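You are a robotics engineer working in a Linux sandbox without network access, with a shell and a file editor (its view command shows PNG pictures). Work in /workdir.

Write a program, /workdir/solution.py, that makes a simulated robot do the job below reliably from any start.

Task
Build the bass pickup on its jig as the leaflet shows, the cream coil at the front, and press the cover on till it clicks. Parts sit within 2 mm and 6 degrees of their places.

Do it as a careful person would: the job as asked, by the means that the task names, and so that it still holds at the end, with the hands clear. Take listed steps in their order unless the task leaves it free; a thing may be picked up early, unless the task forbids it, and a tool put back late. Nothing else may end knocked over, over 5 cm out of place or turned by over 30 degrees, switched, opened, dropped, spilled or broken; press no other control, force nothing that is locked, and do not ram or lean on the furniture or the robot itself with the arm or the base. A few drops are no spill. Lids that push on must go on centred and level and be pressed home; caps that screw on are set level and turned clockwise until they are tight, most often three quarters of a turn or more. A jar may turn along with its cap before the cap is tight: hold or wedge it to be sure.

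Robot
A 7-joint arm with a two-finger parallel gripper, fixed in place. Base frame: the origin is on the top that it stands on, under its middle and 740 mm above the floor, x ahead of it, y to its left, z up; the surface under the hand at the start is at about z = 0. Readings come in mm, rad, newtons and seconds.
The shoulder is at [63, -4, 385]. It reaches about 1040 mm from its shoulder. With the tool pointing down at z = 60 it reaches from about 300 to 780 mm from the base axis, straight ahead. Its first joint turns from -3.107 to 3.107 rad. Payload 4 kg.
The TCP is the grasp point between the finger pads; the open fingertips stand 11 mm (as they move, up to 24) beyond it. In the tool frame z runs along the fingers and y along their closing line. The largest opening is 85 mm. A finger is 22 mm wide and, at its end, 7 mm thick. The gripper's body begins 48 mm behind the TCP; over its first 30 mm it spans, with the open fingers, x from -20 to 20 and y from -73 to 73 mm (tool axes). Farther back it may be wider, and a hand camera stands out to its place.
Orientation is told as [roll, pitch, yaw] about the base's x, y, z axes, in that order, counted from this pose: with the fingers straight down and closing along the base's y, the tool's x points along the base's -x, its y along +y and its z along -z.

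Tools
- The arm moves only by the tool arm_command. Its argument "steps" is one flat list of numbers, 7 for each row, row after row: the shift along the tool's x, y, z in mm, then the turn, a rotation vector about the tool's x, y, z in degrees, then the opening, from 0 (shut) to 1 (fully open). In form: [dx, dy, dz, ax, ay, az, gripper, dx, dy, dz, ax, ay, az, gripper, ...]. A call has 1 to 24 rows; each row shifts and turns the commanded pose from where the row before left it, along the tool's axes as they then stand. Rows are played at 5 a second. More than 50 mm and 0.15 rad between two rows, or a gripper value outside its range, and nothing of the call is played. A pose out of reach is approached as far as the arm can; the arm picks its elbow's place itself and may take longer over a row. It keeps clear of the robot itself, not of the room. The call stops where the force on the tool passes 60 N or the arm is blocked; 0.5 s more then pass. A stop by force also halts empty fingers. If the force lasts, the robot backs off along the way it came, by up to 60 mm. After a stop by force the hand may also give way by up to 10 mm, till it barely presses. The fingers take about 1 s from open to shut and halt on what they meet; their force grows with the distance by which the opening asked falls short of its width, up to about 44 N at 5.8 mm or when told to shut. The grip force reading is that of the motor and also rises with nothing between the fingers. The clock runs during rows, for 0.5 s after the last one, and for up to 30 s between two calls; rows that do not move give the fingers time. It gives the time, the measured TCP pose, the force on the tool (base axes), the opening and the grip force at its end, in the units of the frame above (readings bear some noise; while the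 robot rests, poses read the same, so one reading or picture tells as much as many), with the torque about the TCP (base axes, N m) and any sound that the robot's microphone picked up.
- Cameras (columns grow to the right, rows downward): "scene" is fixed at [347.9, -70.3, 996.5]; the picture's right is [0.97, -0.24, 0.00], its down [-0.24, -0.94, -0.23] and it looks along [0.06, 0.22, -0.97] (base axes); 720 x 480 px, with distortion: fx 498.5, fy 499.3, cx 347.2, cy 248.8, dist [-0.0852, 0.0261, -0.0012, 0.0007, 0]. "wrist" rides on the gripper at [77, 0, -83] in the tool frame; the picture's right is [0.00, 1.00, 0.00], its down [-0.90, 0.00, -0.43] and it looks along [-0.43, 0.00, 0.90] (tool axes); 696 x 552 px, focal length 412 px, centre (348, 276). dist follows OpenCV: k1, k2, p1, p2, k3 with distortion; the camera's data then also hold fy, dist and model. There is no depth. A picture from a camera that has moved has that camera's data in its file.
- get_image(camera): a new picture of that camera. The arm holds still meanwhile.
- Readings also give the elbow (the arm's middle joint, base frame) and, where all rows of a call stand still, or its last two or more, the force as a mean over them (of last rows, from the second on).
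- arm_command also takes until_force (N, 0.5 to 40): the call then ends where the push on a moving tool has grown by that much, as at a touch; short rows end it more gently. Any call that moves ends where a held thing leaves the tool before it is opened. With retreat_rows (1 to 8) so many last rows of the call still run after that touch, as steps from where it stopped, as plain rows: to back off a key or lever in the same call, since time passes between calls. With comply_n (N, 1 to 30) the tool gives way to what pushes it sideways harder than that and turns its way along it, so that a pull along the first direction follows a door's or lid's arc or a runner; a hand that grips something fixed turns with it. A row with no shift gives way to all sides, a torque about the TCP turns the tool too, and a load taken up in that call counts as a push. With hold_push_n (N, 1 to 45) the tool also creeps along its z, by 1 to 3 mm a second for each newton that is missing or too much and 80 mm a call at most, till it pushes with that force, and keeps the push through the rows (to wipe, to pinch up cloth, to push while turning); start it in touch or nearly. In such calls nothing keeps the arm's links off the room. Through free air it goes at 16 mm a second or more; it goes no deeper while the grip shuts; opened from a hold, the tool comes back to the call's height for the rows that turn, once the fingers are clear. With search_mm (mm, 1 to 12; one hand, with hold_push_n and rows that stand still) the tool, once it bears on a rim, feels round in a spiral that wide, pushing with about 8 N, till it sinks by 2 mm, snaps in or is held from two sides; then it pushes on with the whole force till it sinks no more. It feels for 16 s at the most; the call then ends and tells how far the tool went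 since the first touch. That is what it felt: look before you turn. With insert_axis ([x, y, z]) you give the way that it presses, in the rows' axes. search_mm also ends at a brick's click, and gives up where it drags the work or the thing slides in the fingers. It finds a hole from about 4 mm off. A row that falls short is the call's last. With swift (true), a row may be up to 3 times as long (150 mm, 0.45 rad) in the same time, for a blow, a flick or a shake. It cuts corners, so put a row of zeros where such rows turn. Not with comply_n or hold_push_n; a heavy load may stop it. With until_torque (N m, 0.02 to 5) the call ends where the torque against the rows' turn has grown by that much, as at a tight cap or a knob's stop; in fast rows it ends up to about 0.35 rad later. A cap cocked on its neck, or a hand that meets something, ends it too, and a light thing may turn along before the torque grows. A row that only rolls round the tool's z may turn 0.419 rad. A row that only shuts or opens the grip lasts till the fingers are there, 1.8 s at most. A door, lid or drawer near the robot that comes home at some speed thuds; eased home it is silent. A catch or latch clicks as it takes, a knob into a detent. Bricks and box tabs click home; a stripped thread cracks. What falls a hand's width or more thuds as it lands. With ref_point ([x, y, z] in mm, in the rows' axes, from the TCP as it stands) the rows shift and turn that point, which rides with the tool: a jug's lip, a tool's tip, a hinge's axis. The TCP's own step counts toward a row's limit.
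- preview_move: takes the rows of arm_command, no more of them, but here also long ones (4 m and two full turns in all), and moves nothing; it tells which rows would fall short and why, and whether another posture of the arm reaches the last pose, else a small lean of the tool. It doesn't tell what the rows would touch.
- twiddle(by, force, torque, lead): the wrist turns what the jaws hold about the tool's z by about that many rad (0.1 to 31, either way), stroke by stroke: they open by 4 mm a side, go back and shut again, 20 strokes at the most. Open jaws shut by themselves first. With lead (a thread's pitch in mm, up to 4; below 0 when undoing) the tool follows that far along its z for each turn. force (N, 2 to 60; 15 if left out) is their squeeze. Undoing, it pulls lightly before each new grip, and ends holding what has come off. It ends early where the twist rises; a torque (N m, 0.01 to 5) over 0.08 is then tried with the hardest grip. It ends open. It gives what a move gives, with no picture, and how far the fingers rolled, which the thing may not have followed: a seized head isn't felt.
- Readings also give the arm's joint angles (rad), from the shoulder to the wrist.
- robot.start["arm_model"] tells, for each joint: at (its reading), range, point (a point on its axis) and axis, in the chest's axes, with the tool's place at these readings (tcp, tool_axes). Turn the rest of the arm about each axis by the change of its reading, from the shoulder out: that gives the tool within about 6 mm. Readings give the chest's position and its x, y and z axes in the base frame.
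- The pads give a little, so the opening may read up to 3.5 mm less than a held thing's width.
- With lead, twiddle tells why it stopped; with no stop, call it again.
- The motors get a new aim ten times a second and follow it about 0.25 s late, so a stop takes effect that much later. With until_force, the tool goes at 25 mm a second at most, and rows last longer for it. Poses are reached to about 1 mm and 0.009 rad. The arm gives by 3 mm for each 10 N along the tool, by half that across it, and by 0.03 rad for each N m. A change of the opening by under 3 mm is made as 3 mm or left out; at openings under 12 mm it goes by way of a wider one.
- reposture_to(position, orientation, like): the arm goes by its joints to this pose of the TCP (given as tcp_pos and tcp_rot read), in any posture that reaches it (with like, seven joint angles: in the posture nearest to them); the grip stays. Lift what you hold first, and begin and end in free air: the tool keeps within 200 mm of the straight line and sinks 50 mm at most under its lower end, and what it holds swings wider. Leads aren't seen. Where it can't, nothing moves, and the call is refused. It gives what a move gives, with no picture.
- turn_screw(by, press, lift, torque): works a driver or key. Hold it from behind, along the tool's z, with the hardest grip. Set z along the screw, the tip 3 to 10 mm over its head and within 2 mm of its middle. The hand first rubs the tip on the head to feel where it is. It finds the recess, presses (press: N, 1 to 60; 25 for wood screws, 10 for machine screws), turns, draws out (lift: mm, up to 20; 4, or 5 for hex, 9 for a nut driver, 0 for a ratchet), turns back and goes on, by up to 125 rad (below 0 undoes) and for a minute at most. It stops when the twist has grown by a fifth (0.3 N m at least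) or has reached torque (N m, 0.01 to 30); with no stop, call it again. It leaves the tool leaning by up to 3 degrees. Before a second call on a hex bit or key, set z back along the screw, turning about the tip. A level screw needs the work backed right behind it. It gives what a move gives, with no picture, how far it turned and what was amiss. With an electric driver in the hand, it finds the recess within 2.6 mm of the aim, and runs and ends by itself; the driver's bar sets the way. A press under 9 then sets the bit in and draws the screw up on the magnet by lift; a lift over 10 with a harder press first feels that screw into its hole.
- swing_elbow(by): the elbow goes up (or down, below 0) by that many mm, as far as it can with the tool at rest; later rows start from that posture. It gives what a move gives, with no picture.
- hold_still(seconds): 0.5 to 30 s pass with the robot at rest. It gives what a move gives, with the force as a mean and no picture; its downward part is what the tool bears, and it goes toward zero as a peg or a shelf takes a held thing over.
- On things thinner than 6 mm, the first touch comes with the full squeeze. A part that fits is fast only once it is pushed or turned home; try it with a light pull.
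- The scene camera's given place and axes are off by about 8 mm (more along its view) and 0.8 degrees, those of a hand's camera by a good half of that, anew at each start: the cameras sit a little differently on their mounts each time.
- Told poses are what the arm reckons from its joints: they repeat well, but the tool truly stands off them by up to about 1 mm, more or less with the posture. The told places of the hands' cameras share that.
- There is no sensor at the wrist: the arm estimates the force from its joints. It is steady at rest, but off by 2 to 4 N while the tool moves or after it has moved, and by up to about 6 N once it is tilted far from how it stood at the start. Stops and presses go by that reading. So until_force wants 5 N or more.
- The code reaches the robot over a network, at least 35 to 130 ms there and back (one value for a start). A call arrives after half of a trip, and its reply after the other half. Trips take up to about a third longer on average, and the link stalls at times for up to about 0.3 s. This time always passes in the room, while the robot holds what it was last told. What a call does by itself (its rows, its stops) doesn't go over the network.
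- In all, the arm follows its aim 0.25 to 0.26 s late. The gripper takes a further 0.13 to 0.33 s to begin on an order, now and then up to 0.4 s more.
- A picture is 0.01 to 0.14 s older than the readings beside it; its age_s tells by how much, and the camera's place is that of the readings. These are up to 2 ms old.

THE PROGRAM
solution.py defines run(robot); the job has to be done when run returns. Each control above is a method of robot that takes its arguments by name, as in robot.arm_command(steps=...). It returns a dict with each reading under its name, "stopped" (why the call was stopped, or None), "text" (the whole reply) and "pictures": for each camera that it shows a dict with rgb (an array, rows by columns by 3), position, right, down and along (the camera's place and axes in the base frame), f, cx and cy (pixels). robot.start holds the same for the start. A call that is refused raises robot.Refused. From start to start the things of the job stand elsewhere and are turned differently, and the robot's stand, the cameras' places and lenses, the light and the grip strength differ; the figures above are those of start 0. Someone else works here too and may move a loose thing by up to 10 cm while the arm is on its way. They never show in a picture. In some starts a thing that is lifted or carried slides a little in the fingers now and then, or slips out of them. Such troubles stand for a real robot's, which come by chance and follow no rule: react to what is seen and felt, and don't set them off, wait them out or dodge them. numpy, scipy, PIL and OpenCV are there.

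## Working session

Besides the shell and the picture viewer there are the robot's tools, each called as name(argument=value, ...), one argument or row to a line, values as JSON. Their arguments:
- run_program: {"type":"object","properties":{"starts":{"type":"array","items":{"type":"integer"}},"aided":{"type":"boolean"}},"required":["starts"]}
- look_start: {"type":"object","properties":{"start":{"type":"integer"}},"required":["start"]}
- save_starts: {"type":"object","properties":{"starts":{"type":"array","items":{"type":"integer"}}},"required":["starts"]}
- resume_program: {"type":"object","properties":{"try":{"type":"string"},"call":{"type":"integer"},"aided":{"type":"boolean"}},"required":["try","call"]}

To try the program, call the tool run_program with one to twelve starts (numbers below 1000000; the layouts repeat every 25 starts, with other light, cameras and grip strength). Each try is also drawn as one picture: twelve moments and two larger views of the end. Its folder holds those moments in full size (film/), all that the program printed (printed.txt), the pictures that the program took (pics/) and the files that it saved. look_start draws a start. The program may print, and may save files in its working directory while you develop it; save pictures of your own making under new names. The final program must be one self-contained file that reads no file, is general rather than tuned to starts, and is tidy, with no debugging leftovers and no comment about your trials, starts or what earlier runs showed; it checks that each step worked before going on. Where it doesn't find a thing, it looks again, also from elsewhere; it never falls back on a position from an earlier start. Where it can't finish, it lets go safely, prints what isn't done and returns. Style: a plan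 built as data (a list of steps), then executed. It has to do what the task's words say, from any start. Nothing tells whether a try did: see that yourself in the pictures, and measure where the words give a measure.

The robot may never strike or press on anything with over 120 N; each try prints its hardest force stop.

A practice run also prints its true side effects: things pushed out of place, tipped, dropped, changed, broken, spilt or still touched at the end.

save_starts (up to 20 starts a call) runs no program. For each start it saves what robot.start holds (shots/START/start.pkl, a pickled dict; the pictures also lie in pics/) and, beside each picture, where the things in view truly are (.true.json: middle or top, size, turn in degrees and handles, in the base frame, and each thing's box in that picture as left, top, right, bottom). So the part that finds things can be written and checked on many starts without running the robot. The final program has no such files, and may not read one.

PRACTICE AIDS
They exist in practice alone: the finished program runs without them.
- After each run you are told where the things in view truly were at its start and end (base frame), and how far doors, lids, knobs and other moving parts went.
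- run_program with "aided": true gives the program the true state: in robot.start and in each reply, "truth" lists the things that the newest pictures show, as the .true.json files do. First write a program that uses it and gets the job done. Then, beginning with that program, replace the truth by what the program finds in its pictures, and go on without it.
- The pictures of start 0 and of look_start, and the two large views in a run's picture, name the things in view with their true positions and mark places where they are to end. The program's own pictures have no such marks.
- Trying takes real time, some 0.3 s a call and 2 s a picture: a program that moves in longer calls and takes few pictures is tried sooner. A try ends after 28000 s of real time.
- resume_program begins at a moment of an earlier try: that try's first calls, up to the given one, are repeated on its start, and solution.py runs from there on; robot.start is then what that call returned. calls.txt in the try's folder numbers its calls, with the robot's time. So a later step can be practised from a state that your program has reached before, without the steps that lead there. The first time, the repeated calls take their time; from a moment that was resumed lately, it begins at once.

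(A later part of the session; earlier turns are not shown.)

```bash
cd /workdir; d=$(ls -d runs/* | tail -1); grep -v "  pic" $d/trace.txt | cut -c1-220 | head -120
```

```text
jig (321.02 230.60 0.10 | 0.11 -0.05 -0.01) 0.8755042511927342 mount (-4.38 0.66 1.51 | -0.16 0.32 0.11) leaflet (44.76 222.79 -0.57 | -0.11 0.04 -4.56) 0.0024549037 0.027576948
   stock base plate 0.75 (481.97 100.55 0.22 | 0.14 -0.08 -144.97)
   stock cover 0.87 (512.77 309.26 -0.19 | -0.01 -0.02 10.20)
   stock cream coil 0.90 (484.70 394.95 -0.29 | 0.00 0.02 0.13)
   stock black coil 0.77 (394.23 343.47 0.31 | -0.01 -0.03 69.07)
   stock slotted block 0.92 (149.13 320.60 0.06 | -0.08 0.04 -0.02)
   stock pole block 0.92 (145.02 200.49 -0.05 | -0.08 -0.01 -0.02)
   stock plate block 0.87 (495.90 180.44 -0.11 | -0.01 -0.01 -0.15)
   stock tray 0.73 (-6.98 261.93 -1.78 | -0.01 -0.12 -0.03)
   stock bar 0.84 (249.86 107.13 0.29 | -0.01 -0.01 101.45)
   stock spacer 0.95 (149.03 286.52 8.68 | 0.00 -0.00 -0.04)
   stock spacer 0.93 (149.00 354.50 8.68 | 0.00 -0.01 -0.02)
   stock pole piece 0.80 (200.92 -5.31 1.19 | -0.01 0.01 -0.01)
   stock pole piece 0.71 (184.57 111.61 0.76 | -0.01 -0.00 -0.01)
   stock pole piece 0.70 (204.23 387.26 -0.67 | -0.00 -0.00 -0.01)
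   stock pole piece 0.70 (378.83 156.26 0.10 | -0.01 -0.01 -0.01)
   stock pole piece 0.68 (260.03 329.07 -0.62 | -0.01 0.00 -0.01)
   stock pole piece 0.68 (276.53 381.48 -0.87 | -0.00 -0.00 -0.01)
   stock pole piece 0.67 (325.67 293.90 0.09 | -0.01 -0.00 -0.01)
   stock pole piece 0.65 (311.02 393.35 -0.90 | 0.00 -0.00 -0.01)
STEP base plate onto the jig's pins
again base plate [(np.float64(0.77), '(481.84 100.40 0.11 | 0.10 -0.26 -144.91)', np.True_)]
take base plate tool (481.89 100.48 20.18 | 0.10 -0.26 -144.91) held (0.00 0.00 20.07 | 180.00 0.00 180.00) 54.7 67 True [  0.23 433.69  20.18  -0.     0.    -2.76]
  at [-0.39 -0.18 -0.18] [-0.9  0.3  0.1] 67.1
  shut [-0.39 -0.18  0.12] [-0.9  0.5  0.4] 55.0 37.3
  held (1.30 -0.02 -0.46 | -0.01 0.15 -0.08) 0.71
  base (0.22 -0.14 -0.12 | 0.01 0.04 -0.04) 0.81
  bias [-0.29 -0.13 -1.22] [-0.02  0.11 -0.27]
   ! 96.4 stopped in row 9: the force on the tool changed by as much as was asked; the commanded pose now lies on the row's line, as far along as the tool got [-1.17  0.    2.9 ] []
  peck [0 0] from [ -0.2    0.2  -11.27] to (-1.46 0.12 -0.17 | 0.02 -0.06 0.14) F [-1.4 -2.  -0.3] stopped in row 9: the force on the tool changed by as much as was asked; the commanded pose now lies on the row's line, 
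  seated (0.07 0.15 0.29 | 0.08 0.47 -0.04) 0.66
STEP ceramic bar into the middle channel
again bar [(np.float64(0.57), '(248.96 111.49 -0.22 | 0.00 0.00 101.39)', np.True_), (np.float64(0.24), '(240.27 100.79 0.03 | -0.00 -0.00 103.14)', np.True_)]
take bar tool (248.41 114.20 30.37 | -0.00 -16.00 -78.61) held (5.77 -0.00 30.17 | 180.00 16.00 -0.00) 10 22 True [  0.54 220.32  30.37  -0.26   0.09  -1.92]
  at [-0.11  0.4   0.03] [-0.3  1.1  1.9] 22.2
  shut [-0.01  0.4   0.13] [-0.2  1.1  2.2] 10.1 38.7
  held (0.40 0.05 0.07 | -0.01 -0.36 -0.21) 0.67
  base (-0.13 0.31 0.10 | 0.01 -0.00 -0.02) 0.70
  bias [-1.16 -0.16  0.35] [ 0.05 -0.03  0.21]
   ! 126.1 stopped in row 5: the force on the tool changed by as much as was asked; the commanded pose now lies on the row's line, as far along as the tool got [0.62 0.97 4.04] []
  peck [0 0] from [-1.99 -0.65 -3.98] to (-1.36 -0.84 -2.61 | -0.02 0.09 0.11) F [-0.9 -0.4  1.1] stopped in row 5: the force on the tool changed by as much as was asked; the commanded pose now lies on the row's line, as
   ! 128.9 stopped in row 5: the force on the tool changed by as much as was asked; the commanded pose now lies on the row's line, as far along as the tool got [ 0.42 -0.43  2.24] []
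  peck [0 0] from [-2.53  0.75 -4.35] to (-1.03 0.58 -0.83 | -0.13 -0.03 -0.28) F [-0.8 -0.9  1.1] stopped in row 5: the force on the tool changed by as much as was asked; the commanded pose now lies on the row's line, a
  seated (0.04 0.39 0.76 | -0.15 0.05 0.37) 0.79
STEP spacer into the front channel
again spacer [(np.float64(0.94), '(148.84 286.47 8.50 | 0.00 0.00 0.01)', np.True_)]
take spacer tool (148.84 286.47 38.19 | -0.00 -0.00 -179.99) held (0.00 0.00 29.69 | 180.00 0.00 -0.00) 4.9 12.5 True [  1.27 299.93  38.19   0.     0.    -4.41]
  at [-0.64  0.13  1.01] [1.4 1.  2.3] 12.1
  shut [-0.64  0.03  1.01] [1.5 1.2 2.7] 5.1 36.5
  held (-0.83 0.02 0.52 | -0.00 -0.59 -0.08) 0.58
  base (-0.07 0.16 -0.10 | -0.02 -0.01 0.11) 0.57
  bias [ 0.4   0.58 -0.14] [ 0.    0.14 -0.33]
  peck [0 0] from [-0.24  0.06 -4.48] to (0.05 0.48 0.01 | 0.23 -0.09 0.37) F [-1.3 -0.3  5.1] None
  seated (0.15 0.05 0.13 | -0.03 0.17 -0.08) 0.75
STEP spacer into the back channel
again spacer [(np.float64(0.94), '(148.75 354.56 8.52 | 0.00 0.00 0.05)', np.True_)]
take spacer tool (148.75 354.56 38.21 | -0.00 -0.00 -179.95) held (0.00 0.00 29.69 | 180.00 0.00 -0.00) 4.9 12.5 True [  1.33 365.49  38.21   0.     0.    -4.47]
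  at [ 0.05 -0.26  0.29] [0.  2.1 1.7] 12.9
  shut [ 0.05 -0.26  0.29] [-0.1  2.   1.7] 4.7 35.9
  held (-0.50 -0.18 0.64 | 0.04 -0.62 -0.00) 0.73
  base (0.09 0.15 -0.24 | -0.01 0.01 0.03) 0.70
  bias [0.48 1.09 0.04] [-0.32 -0.02 -0.12]
   ! 183.3 stopped in row 5: the force on the tool changed by as much as was asked; the commanded pose now lies on the row's line, as far along as the tool got [-0.46 -0.89  4.42] []
  peck [0 0] from [ 0.03 -0.33 -4.66] to (-0.04 -0.22 -2.96 | -0.37 0.07 -0.12) F [-0.1  0.7  0.5] stopped in row 5: the force on the tool changed by as much as was asked; the commanded pose now lies on the row's line, a
   ! 185.8 stopped in row 5: the force on the tool changed by as much as was asked; the commanded pose now lies on the row's line, as far along as the tool got [-0.06  0.31  4.52] []
  peck [0 0] from [ 0.22 -1.43 -5.06] to (0.36 -1.42 -3.06 | -0.36 0.07 0.35) F [0.  0.3 0.8] stopped in row 5: the force on the tool changed by as much as was asked; the commanded pose now lies on the row's line, as far
   ! 188.3 stopped in row 4: the force on the tool changed by as much as was asked; the commanded pose now lies on the row's line, as far along as the tool got [-0.16  0.61  4.52] []
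  peck [0 0] from [ 0.12 -1.23 -5.06] to (0.26 -1.72 -3.06 | 0.14 -0.16 -0.12) F [-0.1  0.7  2.1] stopped in row 4: the force on the tool changed by as much as was asked; the commanded pose now lies on the row's line, as
   ! 190.8 stopped in row 4: the force on the tool changed by as much as was asked; the commanded pose now lies on the row's line, as far along as the tool got [-0.41 -0.69  4.42] []
  peck [0.45 0.  ] from [ 0.71 -0.53 -5.17] to (0.46 -0.42 -2.97 | -0.36 0.07 0.35) F [-0.6  0.4  2.1] stopped in row 4: the force on the tool changed by as much as was asked; the commanded pose now lies on the row's lin
   ! 193.2 stopped in row 4: the force on the tool changed by as much as was asked; the commanded pose now lies on the row's line, as far along as the tool got [-0.16 -0.24  4.72] []
  peck [0.   0.45] from [ 0.21 -1.23 -5.26] to (0.25 -1.32 -3.26 | -0.37 0.07 -0.12) F [-0.2  1.2  1.3] stopped in row 4: the force on the tool changed by as much as was asked; the commanded pose now lies on the row's li
   ! 195.8 stopped in row 5: the force on the tool changed by as much as was asked; the commanded pose now lies on the row's line, as far along as the tool got [0.39 0.31 4.52] []
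  peck [-0.45  0.  ] from [ 0.11 -1.23 -5.36] to (0.36 -1.42 -3.06 | -0.36 0.07 0.40) F [0.2 0.  1.7] stopped in row 5: the force on the tool changed by as much as was asked; the commanded pose now lies on the row's line
   ! 198.0 stopped in row 3: the force on the tool changed by as much as was asked; the commanded pose now lies on the row's line, as far along as the tool got [0.34 0.06 4.42] []
  peck [-0.   -0.45] from [ 0.62 -0.43 -4.97] to (0.76 -0.72 -2.97 | -0.26 0.07 -0.12) F [ 0.7 -0.7  0.9] stopped in row 3: the force on the tool changed by as much as was asked; the commanded pose now lies on the row's 
   ! 200.5 stopped in row 4: the force on the tool changed by as much as was asked; the commanded pose now lies on the row's line, as far along as the tool got [-0.51 -0.09  4.72] []
  peck [0.85 0.  ] from [ 0.92 -0.63 -5.08] to (0.75 -1.02 -3.27 | -0.48 -0.16 0.23) F [-0.6  1.1  1.1] stopped in row 4: the force on the tool changed by as much as was asked; the commanded pose now lies on the row's li
   ! 202.9 stopped in row 4: the force on the tool changed by as much as was asked; the commanded pose now lies on the row's line, as far along as the tool got [ 0.24 -0.59  4.62] []
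  peck [0.6 0.6] from [ 1.01 -1.13 -5.18] to (1.25 -1.12 -3.18 | -0.48 -0.16 0.23) F [-0.8 -0.6  2. ] stopped in row 4: the force on the tool changed by as much as was asked; the commanded pose now lies on the row's line
   ! 205.7 stopped in row 5: the force on the tool changed by as much as was asked; the commanded pose now lies on the row's line, as far along as the tool got [0.04 0.26 4.52] []
  peck [0.   0.85] from [ 0.22 -2.03 -4.86] to (0.46 -2.22 -3.06 | -0.25 0.13 0.23) F [-0.4 -0.3  0.2] stopped in row 5: the force on the tool changed by as much as was asked; the commanded pose now lies on the row's lin
   ! 208.1 stopped in row 4: the force on the tool changed by as much as was asked; the commanded pose now lies on the row's line, as far along as the tool got [0.04 0.31 4.42] []
  peck [-0.6  0.6] from [-0.58 -2.13 -5.04] to (-0.14 -2.02 -2.95 | -0.26 0.18 -0.24) F [-1.1  0.6  1.8] stopped in row 4: the force on the tool changed by as much as was asked; the commanded pose now lies on the row's l
   ! 210.8 stopped in row 5: the force on the tool changed by as much as was asked; the commanded pose now lies on the row's line, as far along as the tool got [-0.31  0.01  4.52] []
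  peck [-0.85  0.  ] from [-0.47 -0.62 -4.35] to (-0.74 -1.12 -3.04 | -0.25 0.07 0.29) F [-0.4 -1.   1.3] stopped in row 5: the force on the tool changed by as much as was asked; the commanded pose now lies on the row's 
   ! 213.5 stopped in row 5: the force on the tool changed by as much as was asked; the commanded pose now lies on the row's line, as far along as the tool got [0.24 0.01 4.42] []
  peck [-0.6 -0.6] from [-0.18 -0.03 -4.86] to (0.06 -0.52 -2.96 | -0.25 0.07 0.23) F [0.7 1.  0.4] stopped in row 5: the force on the tool changed by as much as was asked; the commanded pose now lies on the row's line, 
   ! 216.1 stopped in row 5: the force on the tool changed by as much as was asked; the commanded pose now lies on the row's line, as far along as the tool got [-0.36  0.16  4.22] []
  peck [-0.   -0.85] from [-0.58 -0.33 -5.05] to (0.06 -0.42 -2.76 | -0.42 -0.22 0.23) F [-0.8 -1.1  0.9] stopped in row 5: the force on the tool changed by as much as was asked; the commanded pose now lies on the row's 
   ! 218.5 stopped in row 4: the force on the tool changed by as much as was asked; the commanded pose now lies on the row's line, as far along as the tool got [-0.46 -0.69  4.42] []
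  peck [ 0.6 -0.6] from [ 1.23  0.07 -4.69] to (0.56 0.18 -2.97 | -0.26 0.18 -0.24) F [ 0.4 -0.1  2.7] stopped in row 4: the force on the tool changed by as much as was asked; the commanded pose now lies on the row's lin
  seated (0.35 0.09 -0.01 | -0.03 0.22 0.36) 0.74
STEP cream coil onto the front posts
again cream coil [(np.float64(0.95), '(484.59 394.85 0.09 | -0.00 0.01 0.14)', np.True_), (np.float64(0.39), '(475.02 394.83 -0.10 | -0.00 -0.00 0.12)', np.True_)]
take cream coil tool (484.60 394.85 26.34 | 0.00 -0.01 -179.86) held (0.00 0.00 26.25 | 180.00 0.00 -0.00) 22.6 35 True [  0.75 579.82  26.34   0.     0.    -3.89]
  at [ 0.3   0.75 -0.64] [-0.5  1.3  1.3] 34.7
  shut [ 0.3   0.75 -0.74] [-0.1  1.2  1.3] 22.2 39.0
  held (-1.04 0.78 -0.42 | -0.18 -0.12 -0.38) 0.80
  base (-0.13 0.44 0.16 | 0.02 0.01 -0.10) 0.61
  bias [-0.31 -0.84  0.33] [-0.08 -0.33 -0.14]
   ! 245.8 stopped in row 7: the force on the tool changed by as much as was asked; the commanded pose now lies on the row's line, as far along as the tool got [0.22 0.39 3.63] []
  peck [0 0] from [ 0.11 -0.12 -7.27] to (-0.12 0.43 -2.47 | -0.21 -0.04 0.26) F [0.  0.5 1.8] stopped in row 7: the force on the tool changed by as much as was asked; the commanded pose now lies on the row's line, as fa
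   ! 248.3 stopped in row 4: the force on the tool changed by as much as was asked; the commanded pose now lies on the row's line, as far along as the tool got [0.12 0.09 3.83] []
  peck [0 0] from [-0.35  0.51 -4.17] to (-0.23 0.73 -2.67 | -0.03 0.36 0.31) F [ 0.  -0.4  2.1] stopped in row 4: the force on the tool changed by as much as was asked; the commanded pose now lies on the row's line, as 
   ! 251.0 stopped in row 5: the force on the tool changed by as much as was asked; the commanded pose now lies on the row's line, as far along as the tool got [-0.08 -0.01  3.33] []
  peck [0 0] from [-0.45  0.71 -4.27] to (-0.42 0.83 -2.17 | -0.03 0.36 0.25) F [-1.4 -0.9  2.2] stopped in row 5: the force on the tool changed by as much as was asked; the commanded pose now lies on the row's line, as 
   ! 253.8 stopped in row 4: the force on the tool changed by as much as was asked; the commanded pose now lies on the row's line, as far along as the tool got [-0.33  0.49  3.03] []
  peck [0.45 0.  ] from [-0.24  0.71 -3.97] to (-0.22 0.34 -1.87 | -0.04 0.24 -0.21) F [ 0.5 -1.   0.5] stopped in row 4: the force on the tool changed by as much as was asked; the commanded pose now lies on the row's li
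   ! 256.2 stopped in row 4: the force on the tool changed by as much as was asked; the commanded pose now lies on the row's line, as far along as the tool got [-0.08 -0.36  3.43] []
  peck [0.   0.45] from [-0.54  0.62 -3.87] to (-0.42 0.73 -2.27 | 0.19 0.36 0.08) F [1.2 1.3 2. ] stopped in row 4: the force on the tool changed by as much as was asked; the commanded pose now lies on the row's line, a
   ! 258.5 stopped in row 4: the force on the tool changed by as much as was asked; the commanded pose now lies on the row's line, as far along as the tool got [0.37 0.49 3.63] []
  peck [-0.45  0.  ] from [-0.45  0.51 -4.17] to (-0.42 0.33 -2.46 | -0.32 0.59 0.08) F [-0.2  0.1  1.8] stopped in row 4: the force on the tool changed by as much as was asked; the commanded pose now lies on the row's l
   ! 261.0 stopped in row 4: the force on the tool changed by as much as was asked; the commanded pose now lies on the row's line, as far along as the tool got [-0.18  0.14  3.43] []
  peck [-0.   -0.45] from [-0.24  1.31 -4.18] to (-0.52 1.13 -2.27 | -0.32 0.59 0.08) F [ 0.2 -0.9  1.9] stopped in row 4: the force on the tool changed by as much as was asked; the commanded pose now lies on the row's l
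   ! 263.5 stopped in row 4: the force on the tool changed by as much as was asked; the commanded pose now lies on the row's line, as far along as the tool got [-0.73 -0.51  2.93] []
  peck [0.85 0.  ] from [-0.34  1.41 -4.08] to (-0.21 1.34 -1.78 | 0.20 0.08 0.49) F [0.2 0.7 1. ] stopped in row 4: the force on the tool changed by as much as was asked; the commanded pose now lies on the row's line, a
   ! 265.9 stopped in row 4: the force on the tool changed by as much as was asked; the commanded pose now lies on the row's line, as far along as the tool got [-0.28 -0.01  3.13] []
  peck [0.6 0.6] from [-0.13  0.52 -3.17] to (-0.02 0.23 -1.97 | -0.44 -0.04 -0.03) F [ 0.2 -0.6  1.6] stopped in row 4: the force on the tool changed by as much as was asked; the commanded pose now lies on the row's lin
   ! 268.3 stopped in row 4: the force on the tool changed by as much as was asked; the commanded pose now lies on the row's line, as far along as the tool got [ 0.12 -0.56  3.53] []
```

```bash
cd /workdir; ls dev; wc -l dev/*.py; cat dev/mk.sh; cat dev/lib.py
```

```text
ORDER
arm.py
base.py
bench.py
core.py
core_old.py
e1.py
e2.py
e3.py
e4.py
e5.py
find.py
fit.py
grasp.py
job.py
kin.py
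lib.py
meas.py
mk.sh
mont.py
s1.py
shapes.py
vis0.py
vis0_old.py
vis1.py
   86 dev/arm.py
   40 dev/base.py
   76 dev/bench.py
   80 dev/core.py
  142 dev/core_old.py
   12 dev/e1.py
   28 dev/e2.py
   24 dev/e3.py
   27 dev/e4.py
   23 dev/e5.py
  131 dev/find.py
   74 dev/fit.py
  122 dev/grasp.py
  310 dev/job.py
  100 dev/kin.py
   46 dev/lib.py
   59 dev/meas.py
   13 dev/mont.py
   36 dev/s1.py
   49 dev/shapes.py
  134 dev/vis0.py
  156 dev/vis0_old.py
   67 dev/vis1.py
 1835 total
#!/bin/bash
cd /workdir/dev; for n in $(cat ORDER) "$@"; do cat $n.py; done > ../solution.py; python -m py_compile ../solution.py && wc -l ../solution.py
import pickle,sys,time,json,glob,os
MODS=open('/workdir/dev/ORDER').read().split()
exec(compile(''.join(open(f'/workdir/dev/{n}.py').read() for n in MODS),'/workdir/tmp/all.py','exec'))
open('/workdir/tmp/all.py','w').write(''.join(open(f'/workdir/dev/{n}.py').read() for n in MODS))
np.set_printoptions(precision=2,suppress=True,linewidth=170)
def trace(*a): print(*a)
def overlay(view,items,zoom=2,pad=25,gamma=1,full=False):
    pts=[];
    for sh,pose in items:
        p,t=sh.seen_from(pose.inv()(view.camera.pos)); p=pose(p); pts.append(view.project(p[view.shows(p)]))
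    uv=np.vstack(pts) if pts else np.zeros((0,2))
    if full or not len(uv): lo=np.array([0,0]); hi=np.array([696,552])
    else: lo=np.maximum(uv.min(0)-pad,0).astype(int); hi=(uv.max(0)+pad).astype(int)
    im=cv2.resize(view.rgb[lo[1]:hi[1],lo[0]:hi[0],::-1],None,fx=zoom,fy=zoom,interpolation=cv2.INTER_CUBIC)
    im=(255*(im/255.)**gamma).astype(np.uint8)
    for u in (uv-lo+.5)*zoom-.5: cv2.circle(im,tuple(np.round(u*16).astype(int)),14 if zoom>1.5 else 8,(255,0,255),-1,cv2.LINE_AA,4)
    return im
def sheet(ims,cols,out='/workdir/tmp/a.png'):
    h=max(i.shape[0] for i in ims);w=max(i.shape[1] for i in ims)
    ims=[cv2.copyMakeBorder(i,0,h-i.shape[0],0,w-i.shape[1],0) for i in ims]
    while len(ims)%cols: ims.append(np.zeros_like(ims[0]))
    cv2.imwrite(out,np.vstack([np.hstack(ims[i:i+cols]) for i in range(0,len(ims),cols)]))
def pp(p): return '(%.2f %.2f %.2f | %.2f %.2f %.2f)'%(*p.pos,*np.degrees(Rotation.from_matrix(p.rot).as_euler('xyz')))
def load(run): return [(View(l['pic'],l['reply']['gripper_width']) if l['cam']=='wrist' else View(l['pic'])) for l in pickle.load(open(f'/workdir/runs/{run}/log.pkl','rb'))]
def survey(run):
    L=pickle.load(open(f'/workdir/runs/{run}/log.pkl','rb'))
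    V=[View(l['pic'],l['reply']['gripper_width']) for l in L]
    high=[v for v,l in zip(V,L) if l['tag']=='high']; jv=[v for v,l in zip(V,L) if l['tag']=='jig']
    k=int(run.split('start')[1])%25
    s=pickle.load(open(f'/workdir/shots/{k}/start.pkl','rb'))
    sc,jig=Chart([View(s['pictures']['scene'])],flat(200,0),700,850,2.5).search(JIG)[0]
    if jig.inv()([*AXIS,0])[1]>0: jig=jig@flat(0,0,0,math.pi)
    sc,p=Chart(high,jig,120,120,1.5).search(JIG,yaws=60)[0]
    jig=flat(*p.pos[:2],0,jig.yaw+wrap(p.yaw-jig.yaw,math.pi))
    jig,mount,sc=calibrate(jig,[v for v in V if v.shows(jig.pos[None])[0]])
    for v in V: v.camera=v.told@mount
    T=[]
    for l in L:
        for t in l['truth'] or []:
            if not any(t['name']==u['name'] and np.linalg.norm(np.subtract(t['centre'],u['centre']))<3 for u in T): T.append(t)
    return jig,V,L,T

def views(run):
    run=glob.glob(f'/workdir/runs/{run}*')[0]
    L=pickle.load(open(run+'/log.pkl','rb'))
    return [View(l['pic'],l['reply']['gripper_width'],Pose(*L[-1]['mount'])) for l in L],L
```

```bash
cd /workdir; cat dev/core.py dev/kin.py dev/arm.py dev/bench.py
```

```text
import functools
import itertools
import math
from collections import namedtuple

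import cv2
import numpy as np
from scipy import fft, ndimage
from scipy.spatial.transform import Rotation

rad = math.radians
UP = np.array([0.0, 0.0, 1.0])
DOWN = np.diag([-1.0, 1.0, -1.0])
SIDES = (1, -1)
QUARTERS = [(s, t) for s in SIDES for t in SIDES]


def turn(vector):
    return Rotation.from_rotvec(vector).as_matrix()


def turn_z(angle):
    return turn([0.0, 0.0, angle])


def rotvec(matrix):
    return Rotation.from_matrix(matrix).as_rotvec()


def unit(vector):
    return vector / np.maximum(np.linalg.norm(vector, axis=-1, keepdims=True), 1e-9)


def wrap(angle, period=2 * math.pi):
    return (angle + period / 2) % period - period / 2


class Pose:
    """A rigid frame: `a @ b` chains frames, `a(points)` maps points out of the frame."""

    def __init__(self, pos=(0, 0, 0), rot=None):
        self.pos = np.array(pos, float)
        self.rot = np.eye(3) if rot is None else np.array(rot, float)

    def __matmul__(self, other):
        return Pose(self(other.pos), self.rot @ other.rot)

    def __call__(self, points):
        return np.asarray(points, float) @ self.rot.T + self.pos

    def inv(self):
        return Pose(-self.rot.T @ self.pos, self.rot.T)

    def shifted(self, shift):
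        return Pose(self.pos + shift, self.rot)

    def raised(self, height):
        return self.shifted(UP * height)

    def nudged(self, step):
        return Pose(self.pos + step[:3], turn(step[3:]) @ self.rot)

    @property
    def yaw(self):
        return math.atan2(self.rot[1, 0], self.rot[0, 0])

    @property
    def tilt(self):
        return math.acos(min(1.0, abs(self.rot[2, 2])))


def flat(x, y, z=0.0, yaw=0.0):
    return Pose((x, y, z), turn_z(yaw))

import pickle, time  #dbg
LOG = []  #dbg
def trace(*a):  #dbg
    with open('trace.txt', 'a') as f: print(*a, file=f)  #dbg
def pp(p): return '(%.2f %.2f %.2f | %.2f %.2f %.2f)' % (*p.pos, *np.degrees(Rotation.from_matrix(p.rot).as_euler('xyz')))  #dbg
np.set_printoptions(precision=2, suppress=True, linewidth=200)  #dbg


# ---------------------------------------------------------------- the arm's build

AXIS = np.array([60.0, 0.0])
SHOULDER_HEIGHT, UPPER_ARM, FOREARM, HAND = 385.0, 420.8, 314.4, 309.5
WRIST_SPAN = (256.0, 727.0)
FULL_OPENING = 85.0
CAMERA = Pose((77.0, 0.0, -83.0), np.array([[0, 1, 0], [-0.9024, 0, -0.4309], [-0.4309, 0, 0.9024]]).T)


def block(hx, hy, top, foot=0.0, x=0.0, y=0.0):
    """A box as its low and high corner."""
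    return (x - hx, y - hy, foot), (x + hx, y + hy, top)


def corners_of(boxes):
    return np.array([[(x, y, z) for x in box[:, 0] for y in box[:, 1] for z in box[:, 2]] for box in np.array(boxes)])


def skin_of(boxes, pitch):
    """Points on the faces of boxes, at most a pitch apart."""
    points = []
    for low, high in np.array(boxes, float):
        grid = np.stack(np.meshgrid(*(np.linspace(a, b, math.ceil(abs(b - a) / pitch) + 1) for a, b in zip(low, high))), -1)
        points.append(grid[((grid == low) | (grid == high)).any(-1)])
    return np.vstack(points)


def inside(boxes, points, margin=0.0):
    return ((points > boxes[:, :1] - margin) & (points < boxes[:, 1:] + margin)).all(2).any(0)


def tip_reach(width):
    """How far the fingertips stand beyond the TCP at this opening."""
    return 24.0 - 57.2 + math.sqrt(57.2 ** 2 - (width / 2 - 6) ** 2)


def finger_boxes(width):
    half, tip = width / 2, tip_reach(width)
    return np.array([box for side in (1, -1) for box in (
        block(11, 3.5, tip, tip - 38, y=side * (half + 3.5)),
        block(7.5, 3.5, tip - 3, tip - 45, y=side * (half + 10.5)),
        block(20, 10, tip - 38, tip - 56, y=side * (half + 11)),
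        block(20, 25, tip - 50, -75, y=side * (half + 26)))])


@functools.lru_cache(None)
def finger_skin(width, opening):
    """Points round the space that the ends of the fingers sweep as they shut from an opening to a width."""
    half, sweep, tip = width / 2, (opening - width) / 4, tip_reach(width)
    return skin_of([box for side in SIDES for box in (
        block(11, 3.5 + sweep, tip, tip - 38, y=side * (half + 3.5 + sweep)),
        block(7.5, 3, tip - 4, tip - 38, y=side * (opening / 2 + 10)))], 3.0)


@functools.lru_cache(None)
def hand_skin(opening):
    """Points round the hand behind its fingers: linkage, body, wrist and camera."""
    return skin_of([block(20, 38 + 0.41 * opening, -25, -78), block(32, 40, -52, -78), block(42, 45, -78, -HAND),
                    block(20, 20, -66, -115, x=80), block(45, 48, -140, -185, x=40)], 16.0)


STAND_BOXES = np.array([block(101, 169, 104, 73, x=21, y=48), block(28, 28, 700, 104, x=-15, y=165),
                        block(48, 48, 400, 0, x=60)])


def azimuth(pos):
    return math.atan2(pos[1] - AXIS[1], pos[0] - AXIS[0])


def polar(pose):
    """A tool pose as azimuth, radius, height, lean (two numbers) and twist about the first joint."""
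    bearing = azimuth(pose.pos)
    local = turn_z(-bearing) @ pose.rot @ DOWN
    lean = unit(np.cross(UP, local[:, 2])) * math.acos(min(1.0, local[2, 2]))
    twist = Pose(rot=turn(-lean) @ local).yaw % (2 * math.pi) - 2 * math.pi
    return np.array([bearing, np.linalg.norm(pose.pos[:2] - AXIS), pose.pos[2], lean[0], lean[1], twist])


def from_polar(bearing, radius, z, lean_x, lean_y, twist):
    return Pose((AXIS[0] + radius * math.cos(bearing), AXIS[1] + radius * math.sin(bearing), z),
                turn_z(bearing) @ turn([lean_x, lean_y, 0]) @ turn_z(twist) @ DOWN)


def posture(pose):
    """The joint angles, elbow up, for a tool pose; None where it is out of reach or near a joint's end."""
    wrist = pose((0, 0, -HAND))
    out, up = np.linalg.norm(wrist[:2] - AXIS), wrist[2] - SHOULDER_HEIGHT
    span = math.hypot(out, up)
    if not WRIST_SPAN[0] < span < WRIST_SPAN[1] or out < 150:
        return None
    elbow = math.acos((span ** 2 - UPPER_ARM ** 2 - FOREARM ** 2) / (2 * UPPER_ARM * FOREARM))
    shoulder = math.atan2(out, up) - math.acos((UPPER_ARM ** 2 + span ** 2 - FOREARM ** 2) / (2 * UPPER_ARM * span))
    hand = turn([0, -shoulder - elbow, 0]) @ turn_z(-azimuth(wrist)) @ pose.rot
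    swivel = wrap(math.atan2(hand[1, 2], hand[0, 2]), math.pi)
    hand = turn_z(-swivel) @ hand
    bend = math.atan2(hand[0, 2], hand[2, 2])
    roll = wrap(math.pi - math.atan2(hand[1, 0], hand[1, 1]))
    return np.array([azimuth(wrist), shoulder, 0.0, elbow, -swivel, bend, roll]) if abs(bend) < 1.95 else None


# ---------------------------------------------------------------- moving the arm

class Setback(Exception):
    """A move or a check went wrong; the step looks again and starts over."""


def rows_along(curve, step=42.0):
    """Cuts a curve of poses, given for 0 to 1, into rows that the arm accepts."""
    count = 1
    while True:
        poses = [curve(k / count) for k in range(count + 1)]
        moves = [a.inv() @ b for a, b in zip(poses, poses[1:])]
        excess = max(max(np.linalg.norm(move.pos) / step, np.linalg.norm(rotvec(move.rot)) / 0.14) for move in moves)
        if excess <= 1.0001:
            return poses[1:]
        count = math.ceil(count * excess)


def line(start, goal, step=42.0):
    change = np.r_[goal.pos - start.pos, rotvec(goal.rot @ start.rot.T)]
    return rows_along(lambda share: start.nudged(change * share), step)


def sweep(start, goal, last_joint, bow):
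    """A path that never winds the wrist past its end: straight for bow 0, round the first joint for bow 1."""
    first, last = polar(start), polar(goal)
    first[5] = last_joint - math.pi + wrap(first[5] - last_joint + math.pi)
    last[0] = first[0] + wrap(last[0] - first[0])

    def curve(share):
        values = first + (last - first) * share
        pos = bow * from_polar(*values).pos + (1 - bow) * (start.pos + (goal.pos - start.pos) * share)
        return from_polar(*polar(Pose(pos, DOWN))[:3], *values[3:])
    return rows_along(curve)


class Arm:
    def __init__(self, robot):
        self.robot = robot
        self.mount = Pose()
        self.opening = FULL_OPENING
        self.read(robot.start)
        self.aim = self.pose

    def read(self, reply):
        self.reply = reply
        self.pose = Pose(reply["tcp_pos"], Rotation.from_euler("xyz", reply["tcp_rot"]).as_matrix() @ DOWN)
        self.width = reply["gripper_width"]
        self.force = np.array(reply["force"])
        self.joints = np.array(reply["joint angles"])

    def play(self, poses, **options):
        """Sends the poses as rows, and tells whether the arm got to the last one."""
        for first in range(0, len(poses), 24):
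            steps = []
            for pose in poses[first:first + 24]:
                move = self.aim.inv() @ pose
                steps += [*move.pos, *np.degrees(rotvec(move.rot)), self.opening / FULL_OPENING]
                self.aim = pose
            self.read(self.robot.arm_command(steps=[float(value) for value in steps], **options))
            self.calls = getattr(self, 'calls', 0) + 1  #dbg
            if self.reply["stopped"] or 'sound' in self.reply["text"] or np.linalg.norm(self.pose.pos - self.aim.pos) > 6: trace('   !', self.reply['time'], self.reply['stopped'], self.pose.pos - self.aim.pos, [l for l in self.reply['text'].split('\n') if not l.split(':')[0] in self.reply])  #dbg
            if self.reply["stopped"] or np.linalg.norm(self.pose.pos - self.aim.pos) > 15:
                self.aim = self.pose
                return False
        return True

    def grip(self, opening):
        self.opening = float(np.clip(opening, 0, FULL_OPENING))
        self.play([self.aim] * 2)

    def raise_elbow(self):
        """Brings the elbow back up where it has drifted sideways."""
        upright = posture(self.pose)
        sag = 0 if upright is None else SHOULDER_HEIGHT + UPPER_ARM * math.cos(upright[1]) - self.reply["elbow"][2]
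        if sag > 25:
            self.read(self.robot.swing_elbow(by=float(sag)))
            self.aim = self.pose

    def look(self):
        reply = self.robot.get_image(camera="wrist")
        LOG.append(dict(cam='wrist', jpg=None, pic={k: v for k, v in reply['pictures']['wrist'].items()}, reply={k: v for k, v in self.reply.items() if k != 'pictures'}, truth=reply.get('truth'), mount=(self.mount.pos, self.mount.rot)))  #dbg
        trace('  pic', len(LOG) - 1, 't', self.reply['time'])  #dbg
        return View(reply["pictures"]["wrist"], self.width, self.mount)


# ---------------------------------------------------------------- the bench

LEAFLET_TOP, LEAFLET_SLOPE = 270.0, rad(55)
STATION_LEFT, STATION_RIGHT, NEIGHBOUR_LEAFLET = -300.0, 400.0, 172.0
OVER_ALL = 305.0
GAZE = np.array([-math.sin(rad(18)), 0.0, math.cos(rad(18))])


class Bench:
    """What is known of the room: the jig (its y points away from its front), the leaflet behind it, the other things."""

    def __init__(self):
        self.jig = None
        self.leaflet = None
        self.hue = None
        self.loose = []
        self.built = []

    @property
    def things(self):
        return self.built + self.loose

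    def besides(self, thing):
        return [other for other in self.things if other is not thing]

    def on_station(self, points, margin=0.0):
        """Which points lie in the free room of this station: before the sloping leaflets and short of the bench's end."""
        points = np.atleast_2d(points)
        u, v, z = self.jig.inv()(points).T
        slope = np.where(z < LEAFLET_TOP, np.maximum(z, 0) / math.tan(LEAFLET_SLOPE), np.inf) - margin
        return (self.leaflet.inv()(points)[:, 1] < slope) & (u < STATION_RIGHT - margin) \
            & ((u > STATION_LEFT + margin) | (v < NEIGHBOUR_LEAFLET + slope))

    def hits(self, points, margin, ignored=None):
        """The things that come within a margin of the points."""
        low = points[points[:, 2] < 70]
        return [thing for thing in self.besides(ignored)
                if len(low) and np.abs(low - thing.pose.pos).max(1).min() < 110
                and inside(thing.shape.boxes, thing.pose.inv()(low), margin).any()]

    def passes(self, tool, opening, floor):
        """Whether the arm reaches the pose with its hand above a floor and clear of the room."""
        if posture(tool) is None:
            return False
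        hand = tool(hand_skin(round(opening)))
        points = np.vstack([hand, tool(corners_of(finger_boxes(opening)[[0, 4]]).reshape(-1, 3))])
        if self.leaflet is None:
            return points[:, 2].min() > LEAFLET_TOP and not inside(STAND_BOXES, points, 8).any()
        return hand[:, 2].min() > floor and self.on_station(points, 4).all() and not inside(STAND_BOXES, points, 6).any()

    def allows(self, tool, opening, floor=10.0):
        """The same for a pose to work at, where the last joint must also be well short of its end."""
        return abs(polar(tool)[5] + math.pi) < 2.3 and self.passes(tool, opening, floor)

    def viewpoint(self, target, distance, twist=-math.pi, lean=0.0):
        """A tool pose from which the wrist camera sees the target, as near as can be to this twist and outward lean."""
        options = [(abs(more_lean) + 0.25 * abs(more_twist) + 0.1 * farther, more_lean, more_twist, farther)
                   for more_lean in range(-48, 61, 12) for more_twist in range(-120, 121, 30) for farther in (0, 40, 90)]
        for _, more_lean, more_twist, farther in sorted(options):
            rot = from_polar(azimuth(target), 1, 0, 0, -lean - rad(more_lean), twist + rad(more_twist)).rot
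            tool = Pose(target - rot @ (CAMERA.pos + GAZE * (distance + farther)), rot)
            if tool.pos[2] > 85 and np.linalg.norm(tool.pos[:2] - AXIS) > 200 and self.allows(tool, FULL_OPENING, 70):
                return tool
        return None

    def route(self, start, goal, last_joint, opening, height):
        """Rows from one pose to another: up, across with the TCP at a height or over it, and down."""
        for level in (height, height + 50, height + 120, max(height, OVER_ALL)):
            first, last = (pose.raised(max(0.0, level - pose.pos[2])) for pose in (start, goal))
            for bow in (0.0, 0.5, 1.0):
                rows = sweep(first, last, last_joint, bow)
                if all(self.passes(pose, opening, 56) for pose in rows):
                    return line(start, first) + rows + line(last, goal)
        return None
```

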